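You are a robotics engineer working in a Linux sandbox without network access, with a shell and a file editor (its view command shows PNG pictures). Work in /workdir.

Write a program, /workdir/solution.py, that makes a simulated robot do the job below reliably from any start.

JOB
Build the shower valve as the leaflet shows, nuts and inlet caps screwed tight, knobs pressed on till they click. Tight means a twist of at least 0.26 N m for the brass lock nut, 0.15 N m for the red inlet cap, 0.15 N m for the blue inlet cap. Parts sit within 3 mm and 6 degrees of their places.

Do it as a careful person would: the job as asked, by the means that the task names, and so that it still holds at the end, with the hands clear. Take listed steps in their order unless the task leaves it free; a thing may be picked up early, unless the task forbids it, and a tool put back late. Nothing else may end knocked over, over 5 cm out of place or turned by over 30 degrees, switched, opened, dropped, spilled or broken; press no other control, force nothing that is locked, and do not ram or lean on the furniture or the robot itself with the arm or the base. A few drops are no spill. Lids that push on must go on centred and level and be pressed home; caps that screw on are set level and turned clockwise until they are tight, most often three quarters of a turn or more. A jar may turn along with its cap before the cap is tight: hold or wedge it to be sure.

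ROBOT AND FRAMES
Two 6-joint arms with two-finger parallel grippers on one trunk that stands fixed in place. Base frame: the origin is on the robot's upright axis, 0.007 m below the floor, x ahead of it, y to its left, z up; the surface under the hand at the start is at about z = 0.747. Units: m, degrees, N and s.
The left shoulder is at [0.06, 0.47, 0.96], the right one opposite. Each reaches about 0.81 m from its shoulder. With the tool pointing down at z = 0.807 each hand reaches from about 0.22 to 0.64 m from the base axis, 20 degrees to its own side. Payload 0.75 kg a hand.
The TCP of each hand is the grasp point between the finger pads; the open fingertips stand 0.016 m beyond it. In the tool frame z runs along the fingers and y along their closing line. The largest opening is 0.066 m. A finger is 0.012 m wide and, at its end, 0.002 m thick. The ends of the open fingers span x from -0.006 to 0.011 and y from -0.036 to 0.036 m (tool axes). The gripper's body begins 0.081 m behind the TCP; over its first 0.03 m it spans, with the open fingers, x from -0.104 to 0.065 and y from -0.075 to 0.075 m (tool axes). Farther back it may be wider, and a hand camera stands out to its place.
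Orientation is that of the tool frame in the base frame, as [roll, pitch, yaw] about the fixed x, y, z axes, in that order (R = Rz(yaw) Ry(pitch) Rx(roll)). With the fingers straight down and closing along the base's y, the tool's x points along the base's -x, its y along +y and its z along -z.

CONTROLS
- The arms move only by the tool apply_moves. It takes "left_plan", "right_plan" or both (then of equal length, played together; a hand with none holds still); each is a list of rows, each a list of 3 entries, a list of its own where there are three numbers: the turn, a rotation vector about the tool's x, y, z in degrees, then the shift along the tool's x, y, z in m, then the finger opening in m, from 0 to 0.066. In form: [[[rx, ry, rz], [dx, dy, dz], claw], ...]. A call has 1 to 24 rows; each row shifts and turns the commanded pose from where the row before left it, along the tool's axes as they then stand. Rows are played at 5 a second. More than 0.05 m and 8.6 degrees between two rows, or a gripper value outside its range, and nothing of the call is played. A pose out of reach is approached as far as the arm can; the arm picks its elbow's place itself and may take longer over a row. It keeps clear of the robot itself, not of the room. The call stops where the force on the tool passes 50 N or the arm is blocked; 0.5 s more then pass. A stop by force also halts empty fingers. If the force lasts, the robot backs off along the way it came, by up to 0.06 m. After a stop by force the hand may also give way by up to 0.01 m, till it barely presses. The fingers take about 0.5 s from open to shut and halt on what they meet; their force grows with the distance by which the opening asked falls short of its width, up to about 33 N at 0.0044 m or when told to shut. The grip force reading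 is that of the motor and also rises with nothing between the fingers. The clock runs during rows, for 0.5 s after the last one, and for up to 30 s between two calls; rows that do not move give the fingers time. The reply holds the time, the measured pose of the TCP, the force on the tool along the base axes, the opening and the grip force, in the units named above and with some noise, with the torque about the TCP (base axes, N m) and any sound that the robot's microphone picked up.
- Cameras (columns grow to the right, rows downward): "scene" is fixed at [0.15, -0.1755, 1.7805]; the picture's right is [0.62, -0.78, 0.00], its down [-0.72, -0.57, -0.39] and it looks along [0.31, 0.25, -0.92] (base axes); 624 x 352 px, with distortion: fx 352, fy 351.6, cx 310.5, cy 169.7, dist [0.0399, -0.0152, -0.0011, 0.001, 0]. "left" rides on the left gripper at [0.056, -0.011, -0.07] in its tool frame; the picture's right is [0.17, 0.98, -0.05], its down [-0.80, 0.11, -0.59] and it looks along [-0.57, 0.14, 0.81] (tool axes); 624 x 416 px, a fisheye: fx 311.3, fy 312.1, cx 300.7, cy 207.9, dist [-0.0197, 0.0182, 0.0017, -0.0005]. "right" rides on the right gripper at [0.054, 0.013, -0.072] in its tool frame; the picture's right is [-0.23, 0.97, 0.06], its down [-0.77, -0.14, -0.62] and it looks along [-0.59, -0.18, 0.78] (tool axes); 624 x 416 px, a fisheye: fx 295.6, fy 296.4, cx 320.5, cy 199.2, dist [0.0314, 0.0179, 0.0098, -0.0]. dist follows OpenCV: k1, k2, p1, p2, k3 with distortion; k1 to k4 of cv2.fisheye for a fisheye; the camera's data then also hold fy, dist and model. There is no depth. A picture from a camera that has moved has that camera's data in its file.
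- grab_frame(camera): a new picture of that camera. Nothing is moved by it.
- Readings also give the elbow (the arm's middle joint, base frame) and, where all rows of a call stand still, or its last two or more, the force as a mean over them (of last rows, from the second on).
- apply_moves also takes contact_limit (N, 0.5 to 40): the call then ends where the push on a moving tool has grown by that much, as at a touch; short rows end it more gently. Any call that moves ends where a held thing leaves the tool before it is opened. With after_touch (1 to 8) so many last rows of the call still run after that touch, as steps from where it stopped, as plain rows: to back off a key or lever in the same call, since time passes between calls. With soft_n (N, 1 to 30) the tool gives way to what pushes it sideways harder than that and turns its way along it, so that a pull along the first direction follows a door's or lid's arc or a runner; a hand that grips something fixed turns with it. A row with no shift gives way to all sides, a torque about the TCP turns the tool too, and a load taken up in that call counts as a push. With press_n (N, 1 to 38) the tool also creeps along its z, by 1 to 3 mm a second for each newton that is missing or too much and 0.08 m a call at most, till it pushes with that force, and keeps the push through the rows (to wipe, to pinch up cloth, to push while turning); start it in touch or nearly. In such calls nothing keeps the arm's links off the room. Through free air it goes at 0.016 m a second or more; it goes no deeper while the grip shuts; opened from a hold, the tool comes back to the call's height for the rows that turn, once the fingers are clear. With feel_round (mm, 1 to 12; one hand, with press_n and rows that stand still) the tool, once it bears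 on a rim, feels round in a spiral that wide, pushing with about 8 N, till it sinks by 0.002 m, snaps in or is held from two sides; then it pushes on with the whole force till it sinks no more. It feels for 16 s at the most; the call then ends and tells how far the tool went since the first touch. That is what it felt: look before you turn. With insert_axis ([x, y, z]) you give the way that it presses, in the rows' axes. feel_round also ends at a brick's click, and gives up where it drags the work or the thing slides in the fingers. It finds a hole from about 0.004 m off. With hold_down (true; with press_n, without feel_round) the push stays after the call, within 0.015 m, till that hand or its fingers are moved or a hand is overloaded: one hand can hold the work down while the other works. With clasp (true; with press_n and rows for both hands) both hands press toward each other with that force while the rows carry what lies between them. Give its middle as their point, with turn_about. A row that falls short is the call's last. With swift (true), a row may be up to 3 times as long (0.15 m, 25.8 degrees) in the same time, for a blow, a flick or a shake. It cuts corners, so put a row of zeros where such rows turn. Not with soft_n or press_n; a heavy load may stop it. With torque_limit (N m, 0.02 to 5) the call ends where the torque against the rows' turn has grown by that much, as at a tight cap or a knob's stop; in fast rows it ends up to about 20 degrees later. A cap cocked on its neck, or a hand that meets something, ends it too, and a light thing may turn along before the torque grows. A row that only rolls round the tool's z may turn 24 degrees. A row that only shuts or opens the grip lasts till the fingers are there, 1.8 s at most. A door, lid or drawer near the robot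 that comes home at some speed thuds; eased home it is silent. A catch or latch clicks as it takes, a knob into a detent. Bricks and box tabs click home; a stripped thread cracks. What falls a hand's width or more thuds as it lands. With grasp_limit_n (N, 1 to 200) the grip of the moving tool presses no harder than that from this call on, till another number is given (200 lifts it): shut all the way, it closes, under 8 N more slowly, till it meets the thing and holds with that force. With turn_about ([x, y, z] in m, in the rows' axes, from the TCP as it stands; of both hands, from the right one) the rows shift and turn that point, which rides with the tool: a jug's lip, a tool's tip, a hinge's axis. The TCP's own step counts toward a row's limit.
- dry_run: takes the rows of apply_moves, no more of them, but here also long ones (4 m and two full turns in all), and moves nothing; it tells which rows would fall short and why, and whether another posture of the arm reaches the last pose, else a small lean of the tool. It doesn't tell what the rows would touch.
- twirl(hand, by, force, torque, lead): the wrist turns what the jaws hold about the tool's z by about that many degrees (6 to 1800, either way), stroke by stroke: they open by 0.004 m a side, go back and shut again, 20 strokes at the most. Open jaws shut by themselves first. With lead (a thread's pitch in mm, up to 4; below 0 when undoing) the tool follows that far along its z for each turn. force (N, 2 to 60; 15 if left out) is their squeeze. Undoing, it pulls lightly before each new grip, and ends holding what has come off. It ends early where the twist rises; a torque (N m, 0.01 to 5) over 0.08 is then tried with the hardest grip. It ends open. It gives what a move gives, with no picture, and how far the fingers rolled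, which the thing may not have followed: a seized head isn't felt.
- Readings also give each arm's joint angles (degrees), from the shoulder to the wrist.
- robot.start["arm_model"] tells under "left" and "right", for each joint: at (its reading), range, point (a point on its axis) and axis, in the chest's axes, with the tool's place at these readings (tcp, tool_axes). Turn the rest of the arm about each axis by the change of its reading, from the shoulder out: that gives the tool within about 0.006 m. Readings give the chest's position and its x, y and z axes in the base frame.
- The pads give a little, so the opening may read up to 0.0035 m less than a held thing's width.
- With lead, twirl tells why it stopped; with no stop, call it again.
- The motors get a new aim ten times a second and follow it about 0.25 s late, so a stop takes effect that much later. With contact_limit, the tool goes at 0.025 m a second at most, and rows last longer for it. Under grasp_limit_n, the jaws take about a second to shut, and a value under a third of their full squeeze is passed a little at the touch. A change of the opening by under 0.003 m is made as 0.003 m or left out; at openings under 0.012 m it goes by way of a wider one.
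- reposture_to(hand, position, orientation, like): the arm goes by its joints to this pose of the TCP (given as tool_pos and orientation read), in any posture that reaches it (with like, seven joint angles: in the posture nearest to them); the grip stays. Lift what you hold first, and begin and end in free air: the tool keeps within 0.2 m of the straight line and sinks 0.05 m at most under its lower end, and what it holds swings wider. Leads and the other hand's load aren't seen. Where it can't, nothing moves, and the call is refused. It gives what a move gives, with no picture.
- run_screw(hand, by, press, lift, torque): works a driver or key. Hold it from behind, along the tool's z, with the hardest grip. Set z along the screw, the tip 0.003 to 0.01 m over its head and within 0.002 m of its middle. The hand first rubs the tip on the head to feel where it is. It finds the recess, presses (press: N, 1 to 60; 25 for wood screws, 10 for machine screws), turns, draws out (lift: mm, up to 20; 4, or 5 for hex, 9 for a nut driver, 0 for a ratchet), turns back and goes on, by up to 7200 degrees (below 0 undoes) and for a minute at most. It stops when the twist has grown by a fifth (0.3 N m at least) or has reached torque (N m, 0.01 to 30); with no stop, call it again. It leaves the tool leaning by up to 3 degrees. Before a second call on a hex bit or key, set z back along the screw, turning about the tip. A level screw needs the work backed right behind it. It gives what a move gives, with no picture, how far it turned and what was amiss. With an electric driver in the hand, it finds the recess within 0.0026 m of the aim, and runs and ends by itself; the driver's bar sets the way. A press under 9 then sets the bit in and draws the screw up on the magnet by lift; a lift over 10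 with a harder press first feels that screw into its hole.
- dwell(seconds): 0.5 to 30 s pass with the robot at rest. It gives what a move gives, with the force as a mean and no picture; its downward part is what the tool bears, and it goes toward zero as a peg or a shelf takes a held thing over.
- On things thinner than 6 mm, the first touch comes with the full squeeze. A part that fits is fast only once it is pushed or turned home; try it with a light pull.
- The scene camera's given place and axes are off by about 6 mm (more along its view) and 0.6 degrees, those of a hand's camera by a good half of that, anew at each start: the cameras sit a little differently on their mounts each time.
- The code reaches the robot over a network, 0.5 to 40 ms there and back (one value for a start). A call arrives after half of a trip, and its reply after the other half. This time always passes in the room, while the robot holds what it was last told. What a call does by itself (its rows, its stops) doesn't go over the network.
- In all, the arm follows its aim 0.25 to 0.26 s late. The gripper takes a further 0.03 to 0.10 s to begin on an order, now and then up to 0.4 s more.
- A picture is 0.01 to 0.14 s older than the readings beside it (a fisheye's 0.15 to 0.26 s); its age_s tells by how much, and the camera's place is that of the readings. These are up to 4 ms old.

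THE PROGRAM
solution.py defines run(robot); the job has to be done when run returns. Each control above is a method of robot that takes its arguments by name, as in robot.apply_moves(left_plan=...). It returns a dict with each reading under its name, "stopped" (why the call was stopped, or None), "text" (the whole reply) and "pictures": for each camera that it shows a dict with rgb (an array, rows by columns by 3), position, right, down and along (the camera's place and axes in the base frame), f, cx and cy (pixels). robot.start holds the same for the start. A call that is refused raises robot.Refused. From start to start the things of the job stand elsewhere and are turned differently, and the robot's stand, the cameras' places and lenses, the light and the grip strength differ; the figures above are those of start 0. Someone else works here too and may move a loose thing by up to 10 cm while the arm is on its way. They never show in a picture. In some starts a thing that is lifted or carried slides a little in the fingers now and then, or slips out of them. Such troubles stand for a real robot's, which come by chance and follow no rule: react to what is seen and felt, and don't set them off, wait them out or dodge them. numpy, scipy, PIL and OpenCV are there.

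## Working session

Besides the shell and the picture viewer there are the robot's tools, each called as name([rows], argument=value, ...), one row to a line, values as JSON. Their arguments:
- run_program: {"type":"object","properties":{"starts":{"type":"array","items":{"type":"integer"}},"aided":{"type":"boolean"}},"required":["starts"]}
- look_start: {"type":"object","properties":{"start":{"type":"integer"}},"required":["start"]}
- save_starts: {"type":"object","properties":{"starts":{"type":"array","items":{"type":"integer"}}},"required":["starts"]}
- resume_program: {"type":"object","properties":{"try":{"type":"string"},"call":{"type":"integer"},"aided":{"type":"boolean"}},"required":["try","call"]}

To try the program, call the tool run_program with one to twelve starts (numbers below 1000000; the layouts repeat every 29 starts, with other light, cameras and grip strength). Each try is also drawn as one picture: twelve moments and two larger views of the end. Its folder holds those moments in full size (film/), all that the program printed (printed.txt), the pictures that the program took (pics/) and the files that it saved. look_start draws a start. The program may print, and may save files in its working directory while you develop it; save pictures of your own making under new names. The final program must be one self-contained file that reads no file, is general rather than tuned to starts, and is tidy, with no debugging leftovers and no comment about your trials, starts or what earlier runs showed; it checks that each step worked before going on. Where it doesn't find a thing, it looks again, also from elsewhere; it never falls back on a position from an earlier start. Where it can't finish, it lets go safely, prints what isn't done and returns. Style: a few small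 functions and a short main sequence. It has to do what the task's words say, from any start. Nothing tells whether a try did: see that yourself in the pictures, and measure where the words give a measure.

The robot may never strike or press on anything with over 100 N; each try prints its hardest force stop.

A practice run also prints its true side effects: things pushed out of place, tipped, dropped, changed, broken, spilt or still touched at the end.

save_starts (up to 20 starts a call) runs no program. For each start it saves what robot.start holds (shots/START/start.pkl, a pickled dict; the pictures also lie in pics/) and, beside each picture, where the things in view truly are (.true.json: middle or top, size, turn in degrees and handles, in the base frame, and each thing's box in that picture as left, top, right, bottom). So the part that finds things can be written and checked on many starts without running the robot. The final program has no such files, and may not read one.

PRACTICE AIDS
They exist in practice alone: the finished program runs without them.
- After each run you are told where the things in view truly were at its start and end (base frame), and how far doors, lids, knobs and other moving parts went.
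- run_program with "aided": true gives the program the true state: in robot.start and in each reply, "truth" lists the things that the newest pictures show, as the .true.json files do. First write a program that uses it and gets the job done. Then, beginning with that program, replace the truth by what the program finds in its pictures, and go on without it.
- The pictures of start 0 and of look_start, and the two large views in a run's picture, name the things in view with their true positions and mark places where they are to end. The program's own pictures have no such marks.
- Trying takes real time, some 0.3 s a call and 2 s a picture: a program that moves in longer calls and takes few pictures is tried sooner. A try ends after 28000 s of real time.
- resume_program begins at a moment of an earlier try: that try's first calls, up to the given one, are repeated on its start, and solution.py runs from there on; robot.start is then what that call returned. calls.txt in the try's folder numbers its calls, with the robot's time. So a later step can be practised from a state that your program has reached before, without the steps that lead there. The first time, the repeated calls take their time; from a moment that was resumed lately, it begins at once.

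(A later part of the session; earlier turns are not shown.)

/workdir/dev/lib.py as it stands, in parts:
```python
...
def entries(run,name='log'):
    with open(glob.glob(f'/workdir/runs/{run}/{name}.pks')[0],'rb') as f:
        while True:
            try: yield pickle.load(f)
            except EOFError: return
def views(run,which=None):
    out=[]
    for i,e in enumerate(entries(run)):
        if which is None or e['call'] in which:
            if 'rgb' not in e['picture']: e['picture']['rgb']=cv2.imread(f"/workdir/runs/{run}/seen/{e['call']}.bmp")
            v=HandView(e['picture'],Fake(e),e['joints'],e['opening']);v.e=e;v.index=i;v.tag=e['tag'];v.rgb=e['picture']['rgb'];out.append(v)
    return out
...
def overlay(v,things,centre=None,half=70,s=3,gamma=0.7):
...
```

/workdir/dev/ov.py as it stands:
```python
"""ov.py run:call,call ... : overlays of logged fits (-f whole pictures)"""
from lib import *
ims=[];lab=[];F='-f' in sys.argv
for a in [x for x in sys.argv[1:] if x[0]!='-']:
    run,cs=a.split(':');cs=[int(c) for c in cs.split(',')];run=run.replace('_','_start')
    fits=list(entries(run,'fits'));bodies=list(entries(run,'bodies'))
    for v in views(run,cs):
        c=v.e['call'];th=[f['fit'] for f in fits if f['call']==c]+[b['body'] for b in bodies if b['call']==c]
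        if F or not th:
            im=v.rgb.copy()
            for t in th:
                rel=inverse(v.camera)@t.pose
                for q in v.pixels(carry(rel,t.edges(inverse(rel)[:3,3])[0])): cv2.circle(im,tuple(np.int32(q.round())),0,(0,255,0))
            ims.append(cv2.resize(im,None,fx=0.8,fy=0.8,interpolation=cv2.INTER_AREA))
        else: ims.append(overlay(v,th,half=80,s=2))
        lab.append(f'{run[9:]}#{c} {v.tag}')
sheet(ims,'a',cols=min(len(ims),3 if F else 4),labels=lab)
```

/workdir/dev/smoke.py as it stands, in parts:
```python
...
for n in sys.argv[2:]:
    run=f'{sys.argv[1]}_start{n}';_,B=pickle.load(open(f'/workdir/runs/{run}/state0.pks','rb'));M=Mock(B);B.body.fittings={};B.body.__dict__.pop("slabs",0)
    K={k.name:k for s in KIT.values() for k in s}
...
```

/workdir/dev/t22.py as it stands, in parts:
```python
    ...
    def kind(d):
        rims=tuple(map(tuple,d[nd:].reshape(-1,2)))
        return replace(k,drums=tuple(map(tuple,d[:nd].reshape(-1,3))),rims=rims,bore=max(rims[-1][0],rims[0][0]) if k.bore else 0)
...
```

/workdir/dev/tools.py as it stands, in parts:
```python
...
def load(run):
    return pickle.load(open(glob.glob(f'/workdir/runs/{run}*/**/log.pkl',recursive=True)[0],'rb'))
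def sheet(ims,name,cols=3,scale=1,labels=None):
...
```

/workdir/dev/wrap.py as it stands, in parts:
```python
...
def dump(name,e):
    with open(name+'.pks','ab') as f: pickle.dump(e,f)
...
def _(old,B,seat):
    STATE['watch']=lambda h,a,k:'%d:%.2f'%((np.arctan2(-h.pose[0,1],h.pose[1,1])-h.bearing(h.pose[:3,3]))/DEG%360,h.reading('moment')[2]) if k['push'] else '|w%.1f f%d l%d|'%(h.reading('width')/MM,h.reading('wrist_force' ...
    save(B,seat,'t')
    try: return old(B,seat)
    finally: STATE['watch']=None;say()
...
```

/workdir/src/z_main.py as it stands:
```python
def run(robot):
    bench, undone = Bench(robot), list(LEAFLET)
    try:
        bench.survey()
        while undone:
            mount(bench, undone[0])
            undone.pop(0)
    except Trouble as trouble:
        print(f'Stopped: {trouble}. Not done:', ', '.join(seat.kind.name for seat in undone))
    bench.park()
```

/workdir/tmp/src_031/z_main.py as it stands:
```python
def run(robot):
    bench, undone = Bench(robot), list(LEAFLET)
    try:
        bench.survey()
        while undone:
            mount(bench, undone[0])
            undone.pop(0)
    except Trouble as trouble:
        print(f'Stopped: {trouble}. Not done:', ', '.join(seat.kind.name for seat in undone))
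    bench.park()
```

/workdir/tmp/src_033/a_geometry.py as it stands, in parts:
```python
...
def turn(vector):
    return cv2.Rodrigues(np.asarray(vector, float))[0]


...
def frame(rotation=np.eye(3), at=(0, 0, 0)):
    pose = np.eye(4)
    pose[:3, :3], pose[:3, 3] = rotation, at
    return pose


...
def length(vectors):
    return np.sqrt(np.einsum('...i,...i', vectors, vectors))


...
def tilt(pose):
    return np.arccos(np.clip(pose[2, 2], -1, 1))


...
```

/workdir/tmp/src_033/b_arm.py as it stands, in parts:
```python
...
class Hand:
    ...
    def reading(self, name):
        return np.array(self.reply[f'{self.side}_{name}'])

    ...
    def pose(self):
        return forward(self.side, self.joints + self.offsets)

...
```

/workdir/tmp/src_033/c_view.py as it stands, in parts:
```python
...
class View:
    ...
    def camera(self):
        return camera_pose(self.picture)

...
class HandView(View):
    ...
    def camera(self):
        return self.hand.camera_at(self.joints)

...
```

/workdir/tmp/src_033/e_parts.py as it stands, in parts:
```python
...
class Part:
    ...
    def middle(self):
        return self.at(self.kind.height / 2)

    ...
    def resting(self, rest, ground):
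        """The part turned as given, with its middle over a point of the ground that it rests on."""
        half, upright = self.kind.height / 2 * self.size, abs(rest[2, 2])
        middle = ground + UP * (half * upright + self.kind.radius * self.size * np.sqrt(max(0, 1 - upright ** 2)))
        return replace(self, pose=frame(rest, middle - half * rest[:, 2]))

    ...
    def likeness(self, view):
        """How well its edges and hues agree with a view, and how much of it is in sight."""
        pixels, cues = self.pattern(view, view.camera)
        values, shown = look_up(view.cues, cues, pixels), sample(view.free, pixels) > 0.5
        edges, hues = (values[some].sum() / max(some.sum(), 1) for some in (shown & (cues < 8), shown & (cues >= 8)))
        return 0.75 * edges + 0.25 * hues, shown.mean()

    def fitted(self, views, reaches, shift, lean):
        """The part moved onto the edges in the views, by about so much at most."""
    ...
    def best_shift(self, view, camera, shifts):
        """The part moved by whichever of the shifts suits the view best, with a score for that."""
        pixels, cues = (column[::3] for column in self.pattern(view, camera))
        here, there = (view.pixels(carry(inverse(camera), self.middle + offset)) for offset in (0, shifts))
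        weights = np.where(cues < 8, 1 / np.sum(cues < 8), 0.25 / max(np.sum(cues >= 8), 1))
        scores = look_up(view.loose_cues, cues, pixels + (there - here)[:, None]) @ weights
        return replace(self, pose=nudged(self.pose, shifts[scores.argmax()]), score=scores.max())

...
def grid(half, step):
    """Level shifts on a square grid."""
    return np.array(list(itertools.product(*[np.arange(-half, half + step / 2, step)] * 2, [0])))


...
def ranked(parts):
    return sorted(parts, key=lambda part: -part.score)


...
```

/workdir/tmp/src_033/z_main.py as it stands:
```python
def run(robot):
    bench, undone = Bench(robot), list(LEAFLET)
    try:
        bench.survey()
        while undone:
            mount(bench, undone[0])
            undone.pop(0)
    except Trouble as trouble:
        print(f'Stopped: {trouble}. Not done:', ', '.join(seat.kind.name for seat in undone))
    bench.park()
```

```bash
cd /workdir/dev; python lg.py '033_start3[24]' -q | cut -c1-260
```

```text
== 033_start32
  spot 11 [('strain', 0.56), ('flow c', 0.61)]
2 red cap #212
  appr #218 -1.3,0.1,4.7 t 0.4 s 0.84 w 66.1
2t red cap #252
  n125 st0  free -0.04..0.09 body [0, 0, 0] f0 0.33 0.26 0.22 0.11 0.37 0.40 0.03
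3t blue cap #464
  n120 st0  free -0.03..0.10 body [0, 0, 0] f0 0.01 0.09 0.18 0.21 0.19 0.41 0.01
4 flow cartridge #624
   lower #654 0:0.1,0.7,35.3/2 0:0.8,0.0,34.9/4 ..20.. 15:-1.0,2.8,-0.1/18 20:-1.5,3.1,-0.5/19 25:-2.7,4.2,-1.9/20 2:-2.8,4.3,-1.5/0
5 thermostat cartridge #687
   lower #707 0:1.0,-0.1,36.0/0 0:0.9,-0.4,32.8/1 ..16.. 10:-0.2,0.4,0.5/7 10:-0.2,0.4,0.2/15 15:-0.9,0.7,-5.2/15 2:-0.7,0.8,-2.9/1
6 flow cartridge #730
   lower #757 0:0.9,-0.9,37.4/0 0:1.2,0.1,34.3/0 ..20.. 15:0.0,1.5,-0.4/17 20:-0.0,1.2,-1.3/21 25:-0.6,2.2,-5.8/21 2:-1.7,3.4,-5.4/-6
7t lock nut #837
  n138 st0  free -0.03..0.34 body [0, 2, 1] f0 0.04 0.48 0.17 0.09 0.42 0.50 0.03
8 lock nut #1072
   lower #1097 0:-1.2,0.7,27.7/1 0:-0.6,0.4,23.5/0 ..14.. 5:1.3,-0.7,-2.5/15 5:1.3,-0.8,-2.6/18 10:1.0,-0.6,-4.5/14 2:0.9,-0.6,-4.3/3
8t lock nut #1114
  n142 st0  free -0.05..0.37 body [-2, 0, 0] f0 0.29 0.17 0.31 0.22 0.36 0.28 0.11!#1327 stopped in row 4 (left hand): the held thing left the tool; the commanded pose is now the measured one 
59:0.06 59:0.00 [bFAIL] 
!! Trying again: the valve body has shifted.
  seek #1340 -10.7,-2.5,-0.3,1.6 0.89 
8t lock nut #1340
  n38 st0  free 0.01..0.37 body [1, 0, -1] f0 0.15 0.24 0.22 0.30 0.21 0.11 0.01!#1418 stopped in row 4 (left hand): the held thing left the tool; the commanded pose is now the measured one 
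254:-0.02 254:-0.04 [bFAIL] 
!! Trying again: the valve body has shifted.
  seek #1432 -9.7,-2.2,-0.1,0.3 0.90 
8t lock nut #1432
  n9 st0  free 0.00..0.00 body [0, 0, 0] f0 0.40 0.38 0.20 0.17 0.30 0.19 0.20!#1461 stopped in row 3 (left hand): the held thing left the tool; the commanded pose is now the measured one 
89:0.02 89:0.02 [b-2.2,0.0,0.0] 140:0.25 135:0.17 130:0.18 126:0.34 [b-0.2,-0.1,-0.1] 121:0.40 [b0.2,-0.1,-0.2] 115:0.33 [b-0.2,0.1,-0.0] 110:0.11 100:0.19 94:0.09    !#1487 stopped in row 4 (left hand): the held thing left the tool; the commanded pose is now 
84:-0.02 84:0.01 [b-3.1,-0.5,-0.1] 141:0.33 [b0.4,-0.3,0.3] 136:0.23 130:0.11 121:0.42 [b-0.0,0.1,-0.2] 115:0.17 110:0.23 105:0.19 101:0.33 [b0.0,-0.1,-0.0] 96:0.43 [b-0.2,0.2,-0.0] 91:0.34 [b0.3,-0.2,0.0] 85:0.31 [b-0.7,0.0,-0.1] 81:0.39 [b-0.9,1.2,-0.9] 75:0
59:0.02 59:0.02 [bFAIL] 
!! Trying again: the valve body has shifted.
  seek #1536 -14.6,-8.1,0.3,1.5 0.91 
8t lock nut #1536
  n15 st0  free 0.19..0.28 body [-1, 2, 0] f0 0.40 0.24 0.28 0.45 0.18 0.32 -0.01!#1582 stopped in row 4 (left hand): the held thing left the tool; the commanded pose is now the measured one 
54:0.05 54:0.04 [bFAIL] 
!! Trying again: the valve body has shifted.
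  seek #1594 -13.2,-14.0,0.3,9.2 0.74 
8t lock nut #1594
  n11 st0  free 0.00..0.00 body [-1, 0, 0] f0 0.16 0.17 0.32 0.38 0.27 0.36 0.12!#1632 stopped in row 4 (left hand): the held thing left the tool; the commanded pose is now the measured one 
79:0.02 79:0.03 [b-5.1,-0.7,-0.8] 140:0.14 132:0.41 [b-0.0,-0.2,-0.0] 126:0.28 [b0.1,0.1,0.0] 121:0.25 115:0.12 106:0.36 [b0.1,-0.2,-0.0] 101:0.33 [b-0.1,0.2,0.1] 96:0.26 [b0.0,-0.0,-0.0] 91:0.28 [b-0.1,0.1,0.0] 86:0.36 [b-0.0,-0.1,0.0] 81:0.28 [b0.2,0.2,0.0] 
9t lock nut #1715
  n142 st0  free -0.03..0.43 body [-4, 2, -2] f0 0.29 0.14 0.41 0.31 0.23 0.32 0.09!#1932 stopped in row 4 (left hand): the held thing left the tool; the commanded pose is now the measured one 
69:0.02 69:-0.04 [bFAIL] 
!! Trying again: the valve body has shifted.
  seek #1944 -7.6,-0.9,-0.1,-2.0 0.95 
9t lock nut #1944
  n10 st0  free 0.00..0.00 body [-1, 0, 0] f0 0.23 0.15 0.35 0.29 0.31 0.33 0.07!#1980 stopped in row 4 (left hand): the held thing left the tool; the commanded pose is now the measured one 
78:0.01 78:-0.02 [b-4.7,-0.8,-0.8] 141:0.19 137:0.39 [b0.0,-0.3,-0.2] 131:0.37 [b-0.1,-0.1,-0.0] 126:0.25 121:0.21 116:0.25 111:0.32 [b-0.1,0.1,0.0] 106:0.31 [b-0.0,-0.0,0.0] 101:0.19 95:0.14 86:0.42 [b0.3,0.4,-0.1] 81:0.24 76:0.26 [b-1.7,0.7,-0.8] 71:0.40 [b-
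12 sleeve #2115
   lower #2135 0:-0.8,-1.3,34.7/0 0:0.3,0.2,29.4/0 ..17.. 10:0.9,0.8,-1.0/17 15:0.9,0.6,-1.1/20 20:-0.1,-1.0,-5.7/18 2:-0.5,-1.0,-5.5/2
14 trim ring #2204
   lower #2228 0:1.3,-0.1,22.2/3 0:2.2,1.5,22.3/4 ..13.. 10:0.4,0.1,-2.0/15 15:0.2,-0.2,-2.1/17 20:-1.1,-2.1,-4.9/21 2:-1.5,-2.1,-4.6/3
15 trim ring #2245
   lower #2268 0:-0.3,-0.1,20.3/0 0:-0.1,-0.0,14.7/1 ..13.. 5:1.2,1.4,-1.6/15 10:1.1,1.1,-2.8/13 15:0.4,0.4,-7.4/16 2:-0.2,0.0,-7.4/0
16 trim ring #2284
   lower #2309 0:-0.6,0.1,21.2/1 0:-0.3,1.0,16.0/1 ..12.. 5:0.3,1.0,-1.7/15 10:0.4,1.0,-1.7/16 15:0.2,0.3,-6.7/16 2:-0.2,-0.2,-6.6/3
17 flow knob #2324
   lower #2349 0:-1.2,-0.8,8.3/-1 0:-0.4,0.0,3.6/2 ..11.. 10:0.2,0.1,0.8/13 15:0.3,0.1,0.6/18 20:-0.4,-1.1,-4.1/18 2:-0.6,-0.5,-4.3/4
19 flow knob #2430
   lower #2461 0:-0.0,1.1,13.2/0 0:-0.2,0.3,11.1/6 ..11.. 5:0.0,0.4,-0.1/16 10:0.4,0.5,-0.8/17 15:-0.6,-0.6,-8.2/15 2:-1.0,-1.0,-7.7/-1
end #2488 t 3561 cpu 126 mem 203
== 033_start34
2t red cap #249
  n136 st0  free -0.03..0.09 body [1, -1, 0] f0 0.09 0.18 0.15 0.19 0.32 0.38 0.02
3t blue cap #525
  n146 st0  free -0.05..0.18 body [-10, -16, -7] f0 0.18 0.34 0.43 0.46 0.12 0.35 0.04
4 flow cartridge #803
   lower #826 0:-0.0,0.6,38.6/0 0:0.5,-0.3,36.6/2 ..24.. 15:0.7,0.1,0.2/21 20:0.3,0.5,-0.7/22 25:-0.8,1.6,-4.8/23 2:-0.9,1.9,-3.0/-1
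7t lock nut #1002
  n151 st0  free -0.03..0.41 body [1, 2, -2] f0 0.26 0.20 0.25 0.23 0.17 0.22 0.00!#1257 stopped in row 4 (right hand): the held thing left the tool; the commanded pose is now the measured one 
350:-0.03 350:0.00 [bFAIL] 
!! Trying again: the valve body has shifted.
  seek #1269 12.0,16.3,0.5,-6.7 0.79 
7t lock nut #1269
  n4 st0  free 0.00..0.00 body [1, 0, 0] f0 0.22 0.09 0.53 0.11
8t lock nut #1338
  n181 st0  free -0.09..0.44 body [-26, 29, -9] f0 0.24 -0.04 0.47 0.51 0.50 0.47 0.24
9t lock nut #1730
  n195 st0  free -0.07..0.44 body [-36, 29, 7] f1 0.29 0.39 0.40 0.35 0.38 0.12 0.08
!! Trying again: the valve body has shifted.
  seek #2214 -3.3,5.2,-2.5,-0.8 0.71 
9t lock nut #2214
  n25 st0  free 0.13..0.45 body [-4, 1, 0] f0 0.32 0.07 0.31 0.25 0.08 0.52 0.06
11 sleeve #2340
   lower #2366 0:0.6,1.4,40.9/1 0:0.7,1.3,36.9/1 ..18.. 10:0.6,1.6,-1.2/15 15:0.5,0.9,-2.0/18 20:-0.4,-0.5,-4.1/21 2:-0.5,-0.4,-4.2/0
12 sleeve #2387
   lower #2419 0:1.2,0.1,38.0/0 0:1.1,0.4,34.1/0 ..19.. 10:0.6,1.6,-1.8/17 15:0.3,1.1,-2.1/17 20:0.2,0.3,-2.4/20 2:-0.2,-0.1,-2.6/1
13 sleeve #2441
  leg right cost 3.5 lean 40 yaws 0 -10 dist 0.69 0.71  cpu 0.6
14 trim ring #2485
   lower #2509 0:1.2,0.3,25.7/1 0:0.5,0.1,22.6/1 ..19.. 15:-0.1,-0.4,-3.1/15 20:0.3,-0.5,-3.6/19 25:-3.6,-6.7,-23.2/18 2:-3.7,-6.1,-23.1/3
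15 trim ring #2531
   lower #2554 0:0.8,1.1,27.6/1 0:1.0,0.7,25.1/4 ..16.. 15:-0.1,0.6,-1.2/19 20:-0.8,-0.6,-1.4/20 25:-4.3,-3.9,-14.4/17 2:-4.4,-3.8,-14.5/0
16 trim ring #2574
  leg right cost 4.9 lean 44 yaws 120 -30 dist 0.38 0.71  cpu 4.3
   lower #2597 0:0.5,-0.4,24.7/-1 0:0.6,-0.0,19.2/1 ..15.. 15:0.9,0.1,-1.9/20 20:0.4,-0.2,-3.0/20 25:-1.0,-1.4,-5.7/24 2:-1.0,-1.1,-5.8/2
19 flow knob #2714
  insp #2727 -0.4,0.1,-0.2 t 0.5 s 0.48 w 44.0
  insp #2734 -0.3,-0.1,0.0 t 0.7 s 0.50 w 44.0
      body 0.2,0.4,-0.3,-0.2 0.47 
   lower #2735 0:-0.6,1.1,14.4/1 0:0.0,1.0,13.4/4 ..13.. 10:-1.5,-0.6,-2.8/16 15:-1.5,-0.3,-3.4/18 20:-2.1,-1.0,-9.0/18 2:-2.1,-1.0,-8.9/3
      body -1.4,-1.2,0.4,-0.5 0.45 
end #2771 t 3952 cpu 158 mem 208
```

```bash
cd /workdir/dev && sed -i "s/if k\['push'\] else '|w/if k['push']!=2 else '|w/" wrap.py && grep -l torque_limit *.py ../tmp/*.py 2>/dev/null; cat > tw2.py <<'EOF'
"""tw2.py runs: twist readings from the onset on, with the body's turns"""
import sys,re,glob
for a in sys.argv[1:]:
  for d in sorted(glob.glob(f'/workdir/runs/{a}')):
    txt=open(d+'/dev.txt').read();print('==',d.split('start')[1])
    for m in re.finditer(r'^(\d+)t [a-z ]+#.*?(?=^\d+t? [a-z]|^end|\Z)',txt,re.M|re.S):
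        if int(m.group(1))<7: continue
        s=re.search(r'stroke (\w)\w+ (\d+) lean (\d+)',m.group(0))
        if not s: continue
        tok=re.findall(r'\b\d+:-?\d\.\d\d|\[b[^\]]*\]|\|w',m.group(0));tw=[i for i,t in enumerate(tok) if t[0].isdigit() and float(t.split(':')[1])>0.24]
        out=[]
        for t in tok[tw[0] if tw else -5:]:
            if t[0].isdigit(): out.append('%d'%(100*float(t.split(':')[1])))
            elif t=='|w': out.append('|')
            elif 'FAIL' in t: out.append('F')
            elif abs(float(t[2:-1].split(',')[2]))>=1: out.append('(%.0f)'%float(t[2:-1].split(',')[2]))
        print(' ',m.group(1),'/'.join(s.groups()),' '.join(out[:44]),'...%d'%len(out)*(len(out)>44))
EOF
python tw2.py '033_start3[04-8]' '033_start[45]?'
```

```text
exp.py
== 30
== 34
  7 r/140/5 28 35 41 24 18 8 35 10 36 37 20 15 45 46 26 20 25 23 17 22 0 -3 0 F 
  7 l/130/5 53 11 
  8 l/90/25 41 43 (-1) 5 32 24 19 19 44 35 23 19 30 28 26 15 38 34 21 9 27 -6 40 33 24 8 41 27 25 21 26 27 20 13 35 25 13 24 -4 47 51 (-1) 50 (-2) ...47
  9 l/40/30 25 17 3 25 2 7 39 23 22 12 30 0 10 44 21 20 14 31 3 18 21 37 28 27 26 20 31 1 11 36 30 23 26 18 31 0 13 28 39 40 35 38 12 8 ...45
  9 l/110/15 45 41 30 13 39 26 30 20 27 34 30 15 36 40 27 12 32 7 31 25 8 52 6 
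== 35
  7 r/300/0 49 -1 
  8 l/300/0 41 60 2 
  9 l/300/0 32 73 3 
== 36
== 37
  7 l/40/0 26 2 26 23 26 39 26 9 32 5 21 27 24 38 39 30 18 32 2 33 22 25 30 38 35 15 28 6 32 26 31 20 41 34 11 26 0 22 28 26 28 34 43 0 
  8 l/70/0 35 38 28 -4 27 28 34 24 20 12 51 5 
  9 l/135/0 28 35 25 9 50 -1 
== 38
  7 l/180/5 31 40 56 6 
  8 r/300/0 34 53 5 
  9 r/300/0 25 31 28 64 -1 
== 41
  7 l/50/25 38 1 38 (-1) 56 (-2) -18 
  8 l/190/5 35 46 53 3 
  9 l/300/0 28 36 63 1 
== 43
  7 r/110/5 31 28 33 23 26 35 28 28 34 42 31 22 15 54 16 
  8 r/300/0 38 28 25 15 49 5 
  9 l/170/5 34 25 19 13 46 42 12 34 6 21 5 2 30 36 31 33 22 15 52 7 
== 50
  7 r/300/0 25 16 36 41 55 -2 
  8 r/130/10 25 35 30 -10 34 54 (-1) 11 
  9 r/110/20 33 38 34 33 55 -12 
== 52
  7 l/300/0 57 4 
  8 l/135/10 28 61 7 
  9 r/120/5 33 54 7 
== 54
```

```bash
cd /workdir/dev && python lg.py '033_start30' 3 3 | cut -c1-220 | head -40; python lg.py '033_start50' 2 2 | cut -c1-200 | head -40
```

```text
== 033_start30
3 blue cap #412
  leg left cost 2.3 lean 44 yaws 100 0 dist 0.44 0.71  cpu 1.9
   !#426 stopped in row 13 (left hand): the held thing left the tool; the commanded pose is now the measured one thud
!! Trying again: the blue cap has slipped out of the fingers.
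  seek #435 -0.8,-0.4,1.2,0.1 0.84 
  exam #445 17.8,20.3,-108.2 t 33.5 s 0.21 at 486.7,144.9 low -5.6
  spot #454 1 []
  spot #454 31 []
  spot #475 1 []
  spot #475 31 []
  spot #498 1 []
  spot #498 31 [('blue c', 0.59), ('blue c', 0.58)]
  exam #507 20.3,-10.1,8.5 t 70.3 s 0.59 at 889.1,-122.4 low -7.6
!! Trying again: the blue cap cannot be reached.
  seek #513 0.4,-0.3,-0.0,-0.0 0.81 
  exam #522 -20.0,-20.0,8.6 t 0.0 s 0.00 at 869.1,-142.4 low 5.0
  spot #531 1 []
  exam #541 2.1,8.5,7.8 t 102.9 s 0.57 at 454.6,-640.4 low 7.0
  spot #541 31 [('blue c', 0.53)]
  exam #552 10.9,21.4,2.8 t 79.2 s 0.24 at 646.1,216.0 low -7.2
  spot #561 1 []
  spot #561 31 []
  spot #582 1 []
  spot #582 31 []
  spot #604 1 []
  spot #604 31 [('blue c', 0.63), ('blue c', 0.6)]
  exam #613 17.6,-5.6,6.8 t 113.4 s 0.64 at 883.3,-116.1 low -6.5
!! Trying again: the blue cap cannot be reached.
  seek #619 0.3,0.2,-0.0,0.0 0.81 
  exam #628 -20.0,-20.0,7.6 t 0.0 s 0.00 at 863.3,-136.1 low 5.0
  spot #637 1 []
  exam #647 4.9,12.3,0.4 t 104.4 s 0.49 at 457.4,-637.5 low -2.9
  spot #647 31 []
  spot #657 1 []
  spot #657 31 []
  spot #667 1 []
  spot #667 31 [('blue c', 0.51), ('blue c', 0.51)]
  exam #677 7.9,0.1,-2.4 t 85.4 s 0.46 at 460.0,-629.4 low 6.5
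  spot #686 1 [('blue c', 0.53)]
== 033_start50
2 red cap #211
  appr #219 -2.1,-0.2,-9.2 t 4.3 s 0.55 w 66.0
  insp #228 -1.4,0.4,2.8 t 3.6 s 0.45 w 34.8
  insp #231 -0.6,0.0,3.6 t 3.5 s 0.57 w 34.8
  insp #235 0.0,-0.1,0.3 t 3.3 s 0.54 w 34.8
  lower #237 0:-0.2,-0.3,17.7/1 0:1.6,1.3,17.7/5 5:1.1,-1.4,17.3/6 10:1.0,-2.3,17.1/8 2:0.9,-2.6,17.3/3 
  insp #246 -0.2,0.0,-0.1 t 1.4 s 0.55 w 34.8
  lower #247 0:0.7,0.8,17.6/1 0:2.1,1.4,17.3/7 5:1.7,-0.9,17.2/7 10:1.1,-1.8,17.1/7 2:0.8,-1.8,17.2/4 
  insp #256 -0.2,0.3,-0.2 t 0.4 s 0.56 w 34.8
  lower #259 0:-1.9,0.1,17.7/1 0:0.5,0.4,17.1/6 5:1.7,-0.1,16.7/6 10:0.9,-1.8,15.0/7 10:0.8,-1.6,14.9/8 2:0.4,-1.3,15.1/4 
  insp #271 -1.5,-7.2,1.2 t 2.8 s 0.62 w 26.2
  lower #274 0:0.5,0.8,16.1/0 0:-0.7,-0.2,10.0/0 0:-0.1,0.2,8.7/5 2:0.6,1.7,9.1/-1 
!! Trying again: the red cap does not go home.
  seek #287 0.2,-0.5,0.5,0.0 0.76 
  appr #295 0.7,-1.2,-7.7 t 3.2 s 0.57 w 66.0
  insp #309 0.2,-0.8,0.8 t 1.9 s 0.58 w 26.0
  lower #310 0:-0.2,1.9,18.6/1 0:0.6,1.9,18.0/5 5:-0.1,1.5,17.5/6 10:-1.3,1.4,17.1/8 2:-1.7,1.8,17.3/3 
  lower #322 0:-0.1,1.0,18.8/1 0:0.6,0.8,17.2/4 0:0.9,1.1,17.2/4 5:-0.6,1.6,17.2/6 10:-1.5,0.4,17.0/7 2:-1.6,0.4,17.1/5 
  lower #335 0:0.8,-0.1,17.6/1 0:1.7,1.2,16.7/5 5:0.5,1.4,16.5/6 10:-1.4,-0.1,16.6/8 2:-1.4,-0.3,16.8/4 
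  lower #346 0:0.3,-1.7,13.4/1 0:0.3,-1.0,9.1/0 0:0.5,1.1,6.1/3 0:0.6,1.4,5.9/9 2:0.6,1.0,6.9/0 
!! Trying again: the red cap does not go home.
  seek #360 -0.2,-0.2,0.7,-0.0 0.73 
  exam #371 7.0,-3.1,-2.9 t 89.8 s 0.76 at 301.5,99.3 low -1.7
  leg left cost 2.5 lean 56 yaws 130 -20 dist 0.44 0.66  cpu 0.5
  appr #375 -0.0,0.1,-0.3 t 87.5 s 0.81 w 65.8
  insp #382 -0.3,0.2,0.7 t 88.4 s 0.70 w 25.5
      body 1.3,0.5,0.5,0.1 0.48 
  lower #391 0:1.0,-0.9,18.8/4 0:1.5,-2.1,18.3/7 5:0.2,-1.0,18.5/2 10:-0.4,-0.2,18.6/4 2:-1.1,-0.2,19.0/0 
  lower #402 0:0.6,-0.7,19.4/4 0:0.6,-1.1,19.4/4 5:-0.4,-2.1,19.1/1 10:-1.2,-0.9,19.2/5 2:-1.3,-1.3,19.7/0 
      body 0.2,-0.1,-0.0,-0.0 0.50 
  lower #413 0:1.1,-1.5,19.4/2 0:1.4,-1.5,19.1/7 5:0.2,-1.2,19.2/2 10:-0.3,-0.2,19.4/6 2:-0.6,0.0,19.9/1 
  insp #424 0.1,0.0,0.1 t 87.3 s 0.70 w 25.5
  lower #426 0:0.3,-0.4,14.1/0 0:0.3,-0.7,8.8/1 0:1.4,-2.0,8.4/12 2:1.5,-2.2,8.4/0 
!! Trying again: the red cap does not go home.
  seek #440 -0.9,0.4,-0.6,-0.3 0.76 
  exam #450 -0.3,-1.2,-1.8 t 91.3 s 0.76 at 302.7,96.1 low -1.2
  leg left cost 2.7 lean -44 yaws -50 160 dist 0.45 0.66  cpu 0.5
  appr #453 0.1,-1.3,-0.3 t 91.6 s 0.84 w 65.6
  insp #461 2.4,-8.7,-0.8 t 89.8 s 0.81 w 25.5
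```

```bash
cd /workdir/dev && python lg.py '033_start50' 2 2 -v | grep -E 'exam|leg|appr|!!|show' | cut -c1-160; python ov.py 033_50:216,219,228,292,295,371,375,382,450,453,461 && echo ok; python - <<'EOF'
from lib import *
seen=None
for e in entries('033_start30'):
    t=[x for x in (e['truth'] or []) if 'blue' in str(x)]
    if t and 400<e['call'] and str(t[0].get('middle'))!=seen: seen=str(t[0].get('middle'));print(e['call'],str(t[0])[:200])
EOF
```

```text
  exam #215 -2.8,1.1,7.4 t 3.2 s 0.74 at 299.4,99.2 low 6.7
  leg right cost 1.2 lean 20 yaws 10 0 dist 0.62 0.53  cpu 1.7
  appr #219 -2.1,-0.2,-9.2 t 4.3 s 0.55 w 66.0
!! Trying again: the red cap does not go home.
  exam #291 -4.7,1.9,7.9 t 4.0 s 0.72 at 293.2,102.6 low 7.2
  leg right cost 1.3 lean 20 yaws 10 40 dist 0.62 0.53  cpu 2.2
  appr #295 0.7,-1.2,-7.7 t 3.2 s 0.57 w 66.0
!! Trying again: the red cap does not go home.
  exam #371 7.0,-3.1,-2.9 t 89.8 s 0.76 at 301.5,99.3 low -1.7
  leg left cost 2.5 lean 56 yaws 130 -20 dist 0.44 0.66  cpu 0.5
  appr #375 -0.0,0.1,-0.3 t 87.5 s 0.81 w 65.8
!! Trying again: the red cap does not go home.
  exam #450 -0.3,-1.2,-1.8 t 91.3 s 0.76 at 302.7,96.1 low -1.2
  leg left cost 2.7 lean -44 yaws -50 160 dist 0.45 0.66  cpu 0.5
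  appr #453 0.1,-1.3,-0.3 t 91.6 s 0.84 w 65.6
!! Trying again: the red cap does not go home.
  exam #540 -3.0,9.1,0.2 t 89.9 s 0.75 at 299.4,103.5 low -0.3
  leg right cost 2.4 lean -56 yaws 10 120 dist 0.62 0.53  cpu 0.9
  appr #545 -0.7,1.3,1.0 t 91.0 s 0.78 w 66.0
  show #575 0.4,-0.4,1.3 t 0.4 s 0.90 w 66.0
ok
```

View /workdir/tmp/a.png

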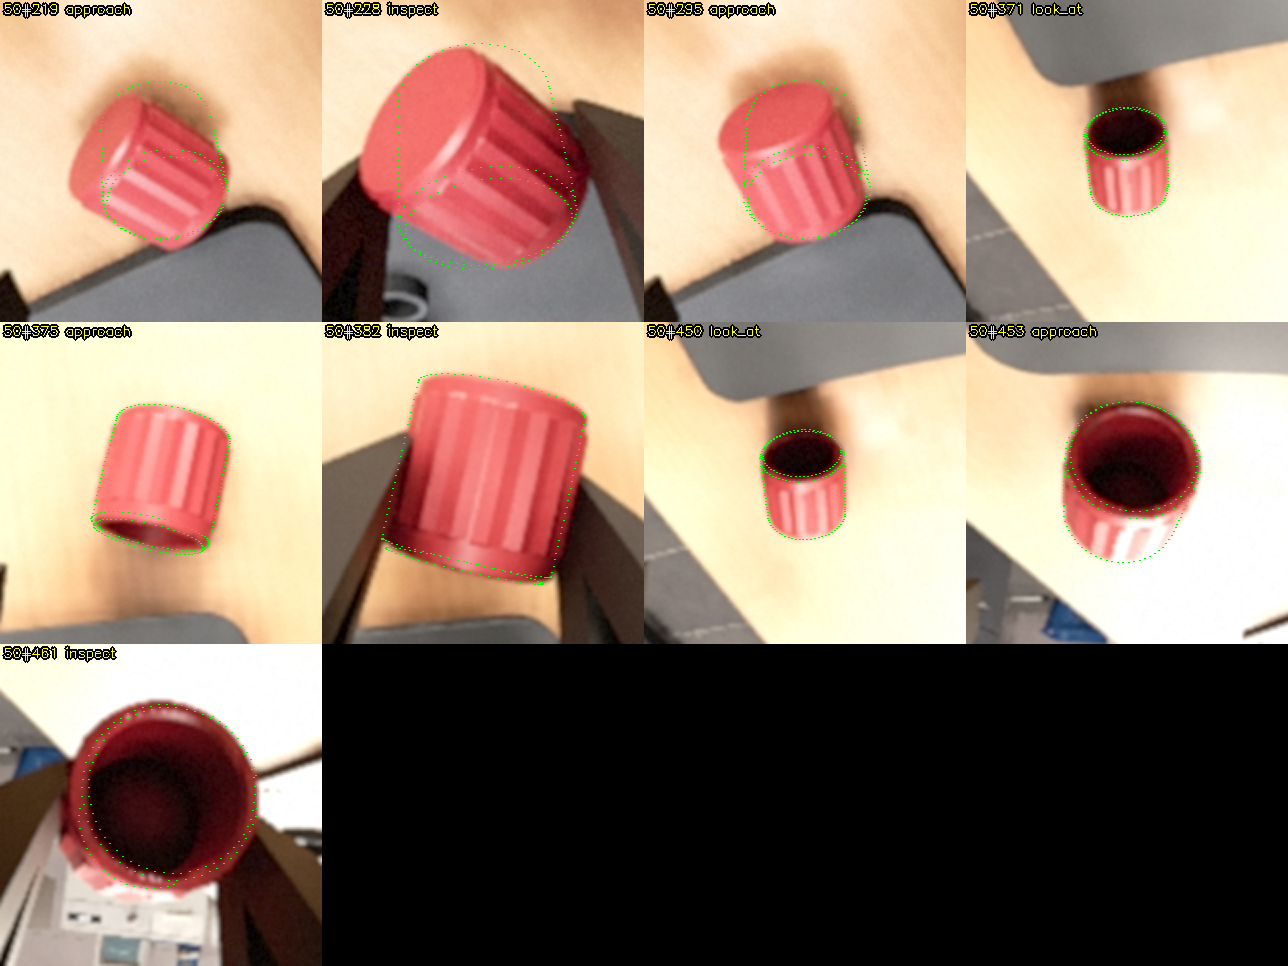

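View /workdir/runs/033_start30/film.png

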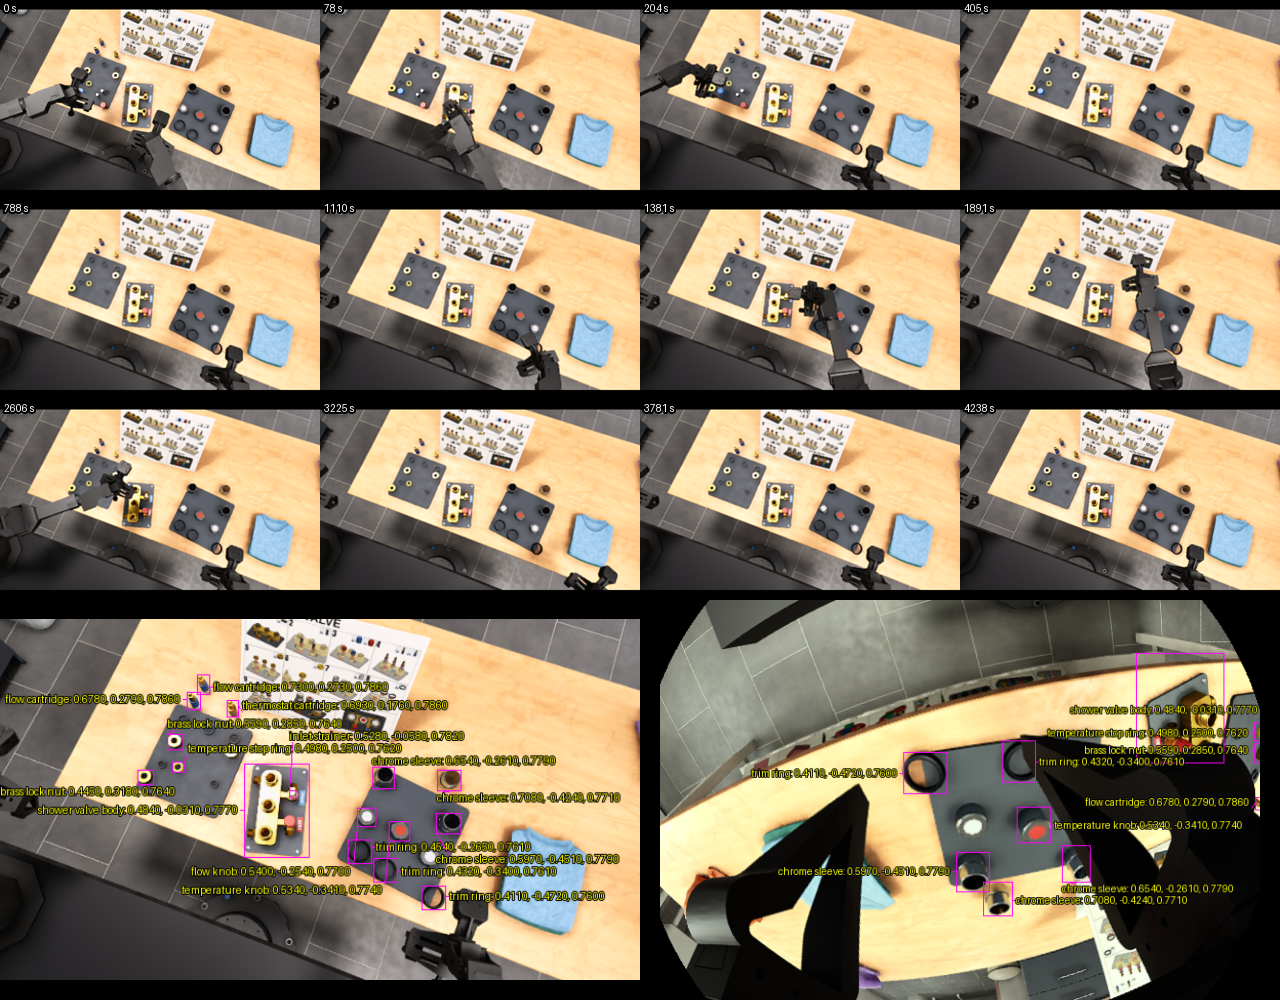

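```bash
cd /workdir/dev && ls ../runs/033_start30/film; sed -n '420,432p' ../runs/033_start30/calls.txt | cut -c1-150; python - <<'EOF'
from lib import *
_,B=pickle.load(open('/workdir/runs/033_start30/state3.pks','rb'));h=B.hands[0]
for c,n,k,r in entries('033_start30','moves'):
    if 421<=c<=429: h.reply=r;print(c,n,len(k.get('left_plan',[])),h.pose[:3,3]*1000,h.reading('width'),r['time'],r.get('heard'))
    if c>430: break
EOF
python ov.py 033_30:425,435,507,613 -f && echo ok
```

```text
00_0s.png
01_78s.png
02_204s.png
03_405s.png
04_788s.png
05_1110s.png
06_1381s.png
07_1891s.png
08_2606s.png
09_3225s.png
10_3781s.png
11_4238s.png
420 665.1 s apply_moves
421 667.1 s apply_moves
422 668.2 s apply_moves
423 670.2 s apply_moves
424 671.2 s dwell
425 671.2 s grab_frame
426 674.9 s apply_moves
427 675.9 s dwell
428 676.0 s grab_frame
429 676.9 s apply_moves
430 678.0 s apply_moves
431 680.4 s apply_moves
432 683.5 s apply_moves
421 apply_moves 7 [453.35 265.69 788.4 ] 0.04 667.1 None
422 apply_moves 2 [453.24 265.77 788.  ] 0.0261 668.2 None
423 apply_moves 7 [455.09 264.55 817.59] 0.0261 670.2 None
424 dwell 0 [455.09 264.55 817.59] 0.0261 671.2 None
426 apply_moves 24 [473.77 124.44 888.23] 0.0 674.9 thud
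427 dwell 0 [473.67 124.44 888.23] 0.0 675.9 None
429 apply_moves 2 [473.38 124.84 888.21] 0.0 676.9 None
ok
```

View /workdir/tmp/a.png

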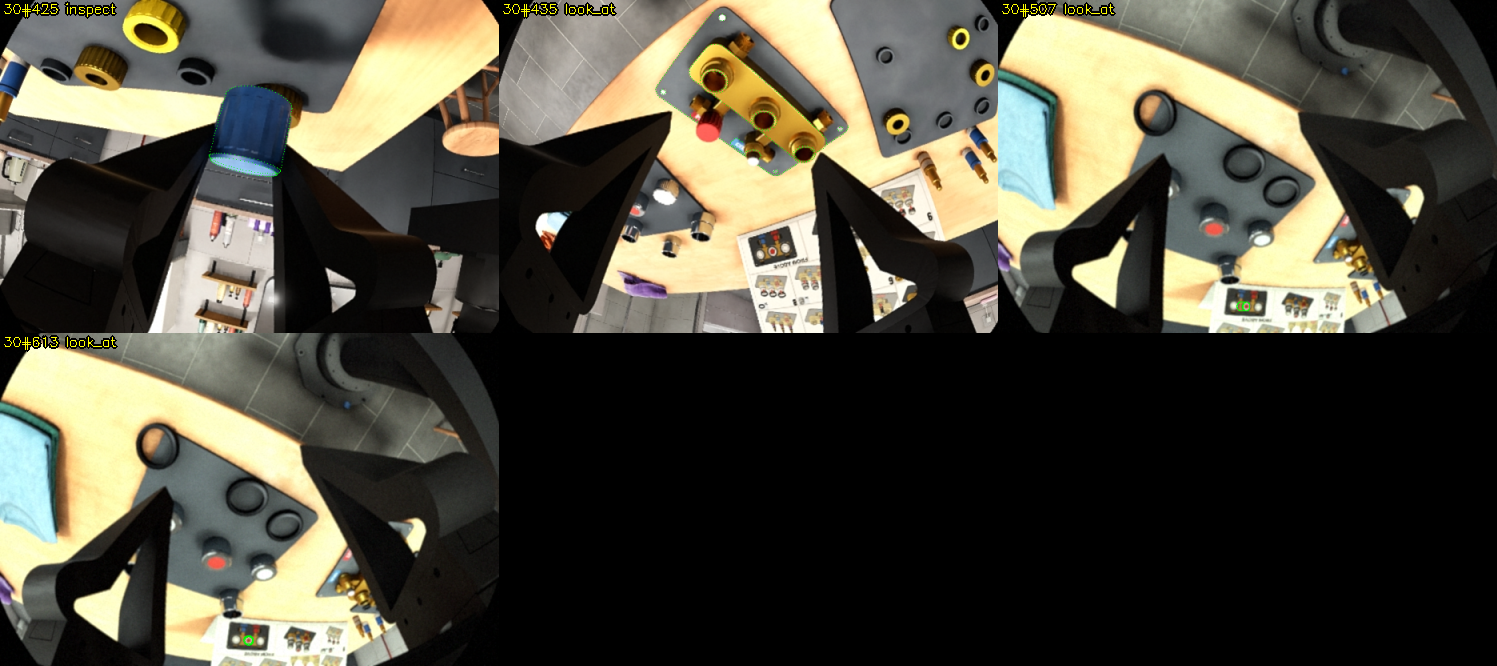

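```bash
cd /workdir/dev && python - <<'EOF'
import cv2,numpy as np
a=[cv2.imread(f'/workdir/runs/033_start30/film/{n}.png') for n in ('03_405s','04_788s')];print(a[0].shape)
cv2.imwrite('/workdir/tmp/b.png',np.vstack([cv2.resize(x,None,fx=1.6,fy=1.6,interpolation=cv2.INTER_CUBIC) for x in a]))
EOF
```

```text
(400, 640, 3)
```

```bash
cd /workdir/dev && cat > sl.py <<'EOF'
"""sl.py runs: shifts of the held part, moved parts and slips"""
import sys,re,glob
for a in sys.argv[1:]:
  for d in sorted(glob.glob(f'/workdir/runs/{a}')):
    out=[];low=False;kind=''
    for l in open(d+'/dev.txt'):
        m=re.match(r'(\d+t?) ([a-z ]+) #',l);w=l.split()
        if m: kind=m.group(1)
        if not w: continue
        if w[0]=='appr': low=False
        if w[0]=='lower': low=True
        if w[0]=='insp' and not low and max(abs(float(x)) for x in w[2].split(','))>3.5: out.append(f'{kind}{w[1]}:{w[2]}/{w[6]}')
        if w[0] in('exam','appr') and float(w[6])<0.5: out.append(f'{kind}{w[0]}{w[1]}')
        if 'thud' in l or 'left the tool' in l and 't' not in kind: out.append(kind+'DROP')
    print(d.split('/')[-1],' '.join(out[:8]))
EOF
python sl.py 029_start0 '031_*' '033_*'
```

```text
029_start0 
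031_start10 10appr#1629 10exam#1640
031_start20 5#906:-1.5,0.3,3.7/0.69 11appr#1734 11exam#1745
031_start22 9appr#1328 9DROP 9exam#1358
031_start3 
031_start7 
031_start8 4#777:3.9,-2.1,-6.5/0.52 4#780:1.1,0.7,-3.9/0.59 4#785:0.4,0.8,-12.4/0.74
033_start30 3DROP 3exam#445 3exam#522 3exam#552 3exam#628 3exam#647 3exam#677 3exam#697
033_start32 
033_start34 
033_start35 13#1635:-6.8,-5.7,-1.7/0.47 13#1639:0.7,-0.3,-3.8/0.59
033_start36 
033_start37 5exam#761
033_start38 
033_start41 19#1879:-0.3,0.3,-3.6/0.84
033_start43 8appr#1076 8exam#1092
033_start50 2#231:-0.6,0.0,3.6/0.57 2#461:2.4,-8.7,-0.8/0.81 2#469:1.1,3.7,1.7/0.86
033_start52 
033_start54 
```

```bash
cd /workdir/dev && cat > t42.py <<'EOF'
from lib import *
ims=[];lab=[]
for run,c in (('033_start50',371),('033_start50',450),('031_start20',351)):
    F={f['call']:f for f in entries(run,'fits') if f['who']=='examine'};calls=[e['call'] for e in entries(run)]
    i=calls.index(c);V=views(run,calls[i-2:i+1]);p=F[c]['fit']
    for flip in (0,1):
        q=replace(p,kind=RED_CAP,pose=p.pose@frame(turn(Y*np.pi),UP*26*p.size) if flip else p.pose,host=None).fitted(V,(4,3,2,2),6*MM,8*DEG)
        for v in V:
            f=q.fitted([v],(3,2,1.5),MM,DEG);ims.append(overlay(v,[f],half=34,s=3));lab.append('%d f%d %.2f'%(v.e['call'],flip,f.likeness(v)[0]))
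sheet(ims,'a',cols=6,labels=lab)
EOF
python t42.py && echo ok
```

```text
ok
```

View /workdir/tmp/a.png

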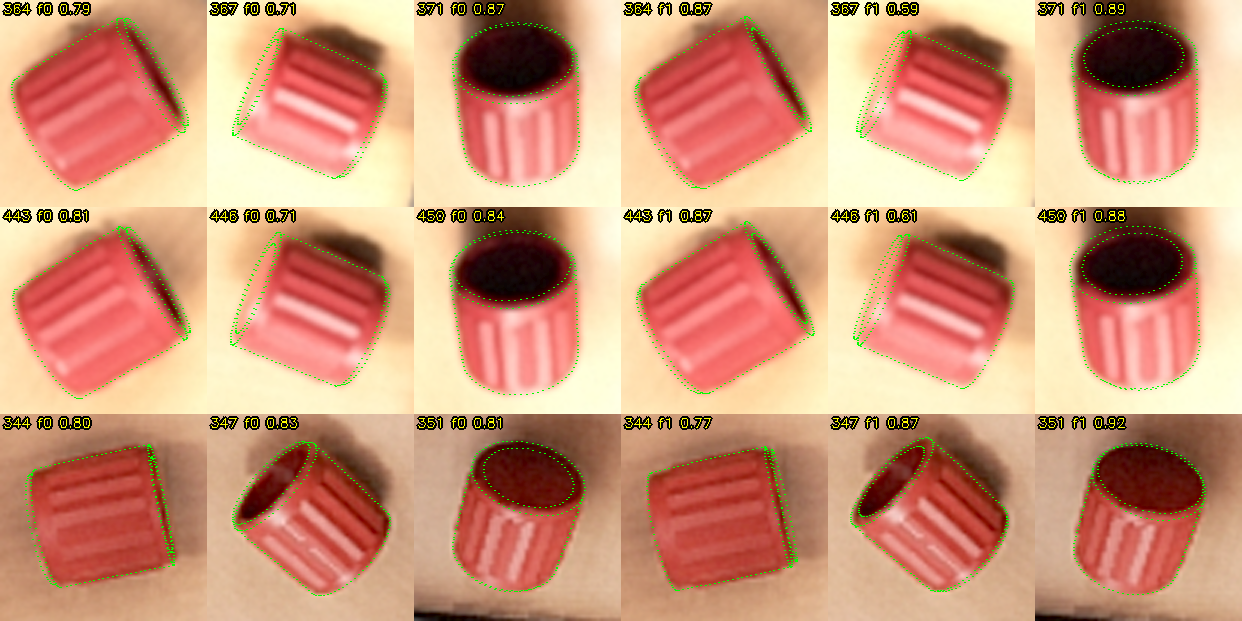

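```bash
cd /workdir/dev && cat > t43.py <<'EOF'
from lib import *
import collections
K={k.name:k for s in KIT.values() for k in s};R=collections.defaultdict(list)
for d in sorted(glob.glob('/workdir/runs/033_*'))[int(sys.argv[1])::2]:
    run=d.split('/')[-1];E=list(entries(run));calls=[e['call'] for e in E];Bs=list(entries(run,'bodies'));_,B=pickle.load(open(d+'/state0.pks','rb'))
    for f in entries(run,'fits'):
        if f['who']!='examine' or f['fit'].score<0.58 or '30' in run[4:] and f['call']>430: continue
        i=calls.index(f['call']);three=all(E[j]['tag']=='look_at' for j in (i-1,i-2)) and calls[i]-calls[i-2]<9 and not any(b['call'] in calls[i-2:i] for b in Bs)
        v,=views(run,[calls[i-2] if three else calls[i]]);body=f['fit'].host;p=replace(f['guess'],kind=K[f['guess'].kind.name])
        if length(p.middle-v.camera[:3,3])>0.3: continue
        ground=np.r_[p.middle[:2],body.pose[2,3]+5*MM];out=[]
        for rests in (STANDING,PROPPED,FALLEN[:-1],FALLEN[-1:]):
            g=ranked([p.resting(r,ground).best_shift(v,v.camera,grid(20*MM,MM)) for r in rests])[:8]
            out.append(max(replace(x,host=body).fitted([v],(8,6,4,3,2,2),6*MM,8*DEG).fitted([v],(3,2,1.5),MM,DEG).likeness(v)[0] for x in g))
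        R[p.kind.name].append((run[9:],f['call'],round(tilt(f['fit'].pose)/DEG),*out))
pickle.dump(dict(R),open(f'/workdir/tmp/t43_{sys.argv[1]}.pkl','wb'))
EOF
(python t43.py 0 & python t43.py 1; wait) 2>&1 | tail -3; python - <<'EOF'
import pickle,numpy as np
A,B=[pickle.load(open(f'/workdir/tmp/t43_{i}.pkl','rb')) for i in (0,1)]
for k in A:
    r=A[k]+B[k];up=np.array([x[3:] for x in r if x[2]<30]);best=up[:,:2].max(1)
    print(k,len(up),'stand',np.percentile(best,[0,10,50]).round(2),'lie-stand',np.sort(up[:,2]-best)[-4:].round(2),'flip-stand',np.sort(up[:,3]-best)[-4:].round(2),[(x[0],x[2],np.round(x[3:],2).tolist()) for x in r if x[2]>=30])
EOF
```

```text
strainer 24 stand [0.94 0.96 0.98] lie-stand [-0.41 -0.35 -0.35 -0.35] flip-stand [-0.41 -0.39 -0.38 -0.38] []
red cap 13 stand [0.74 0.75 0.89] lie-stand [-0.13 -0.1   0.13  0.17] flip-stand [-0.12 -0.1  -0.1  -0.02] [('50', 90, [0.73, 0.74, 0.87, 0.61]), ('50', 91, [0.74, 0.73, 0.88, 0.55]), ('50', 90, [0.7, 0.73, 0.85, 0.6])]
blue cap 12 stand [0.74 0.76 0.9 ] lie-stand [-0.2  -0.2  -0.19 -0.18] flip-stand [-0.19 -0.18 -0.17 -0.14] []
flow cartridge 21 stand [0.56 0.6  0.71] lie-stand [-0.2  -0.19 -0.16 -0.1 ] flip-stand [-0.05 -0.05 -0.04 -0.03] [('52', 90, [0.35, 0.42, 0.73, 0.26]), ('52', 91, [0.44, 0.42, 0.76, 0.32])]
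thermostat cartridge 10 stand [0.69 0.71 0.74] lie-stand [-0.23 -0.22 -0.19 -0.18] flip-stand [-0.24 -0.24 -0.22 -0.2 ] [('37', 90, [0.49, 0.53, 0.67, 0.52]), ('37', 90, [0.3, 0.49, 0.53, 0.33])]
lock nut 30 stand [0.75 0.76 0.88] lie-stand [-0.24 -0.23 -0.23 -0.2 ] flip-stand [-0.19 -0.17 -0.16 -0.11] []
stop ring 9 stand [0.76 0.82 0.93] lie-stand [-0.25 -0.24 -0.23 -0.22] flip-stand [-0.18 -0.18 -0.15 -0.02] []
sleeve 27 stand [0.58 0.69 0.76] lie-stand [-0.14 -0.12 -0.12 -0.1 ] flip-stand [-0.21 -0.2  -0.17 -0.13] []
trim ring 27 stand [0.8  0.82 0.85] lie-stand [-0.24 -0.24 -0.21 -0.2 ] flip-stand [-0.2  -0.19 -0.18 -0.17] []
flow knob 18 stand [0.7  0.8  0.83] lie-stand [-0.28 -0.28 -0.28 -0.09] flip-stand [-0.2  -0.19 -0.17 -0.09] []
temperature knob 9 stand [0.69 0.74 0.79] lie-stand [-0.29 -0.28 -0.26 -0.24] flip-stand [-0.22 -0.18 -0.17 -0.05] []
```

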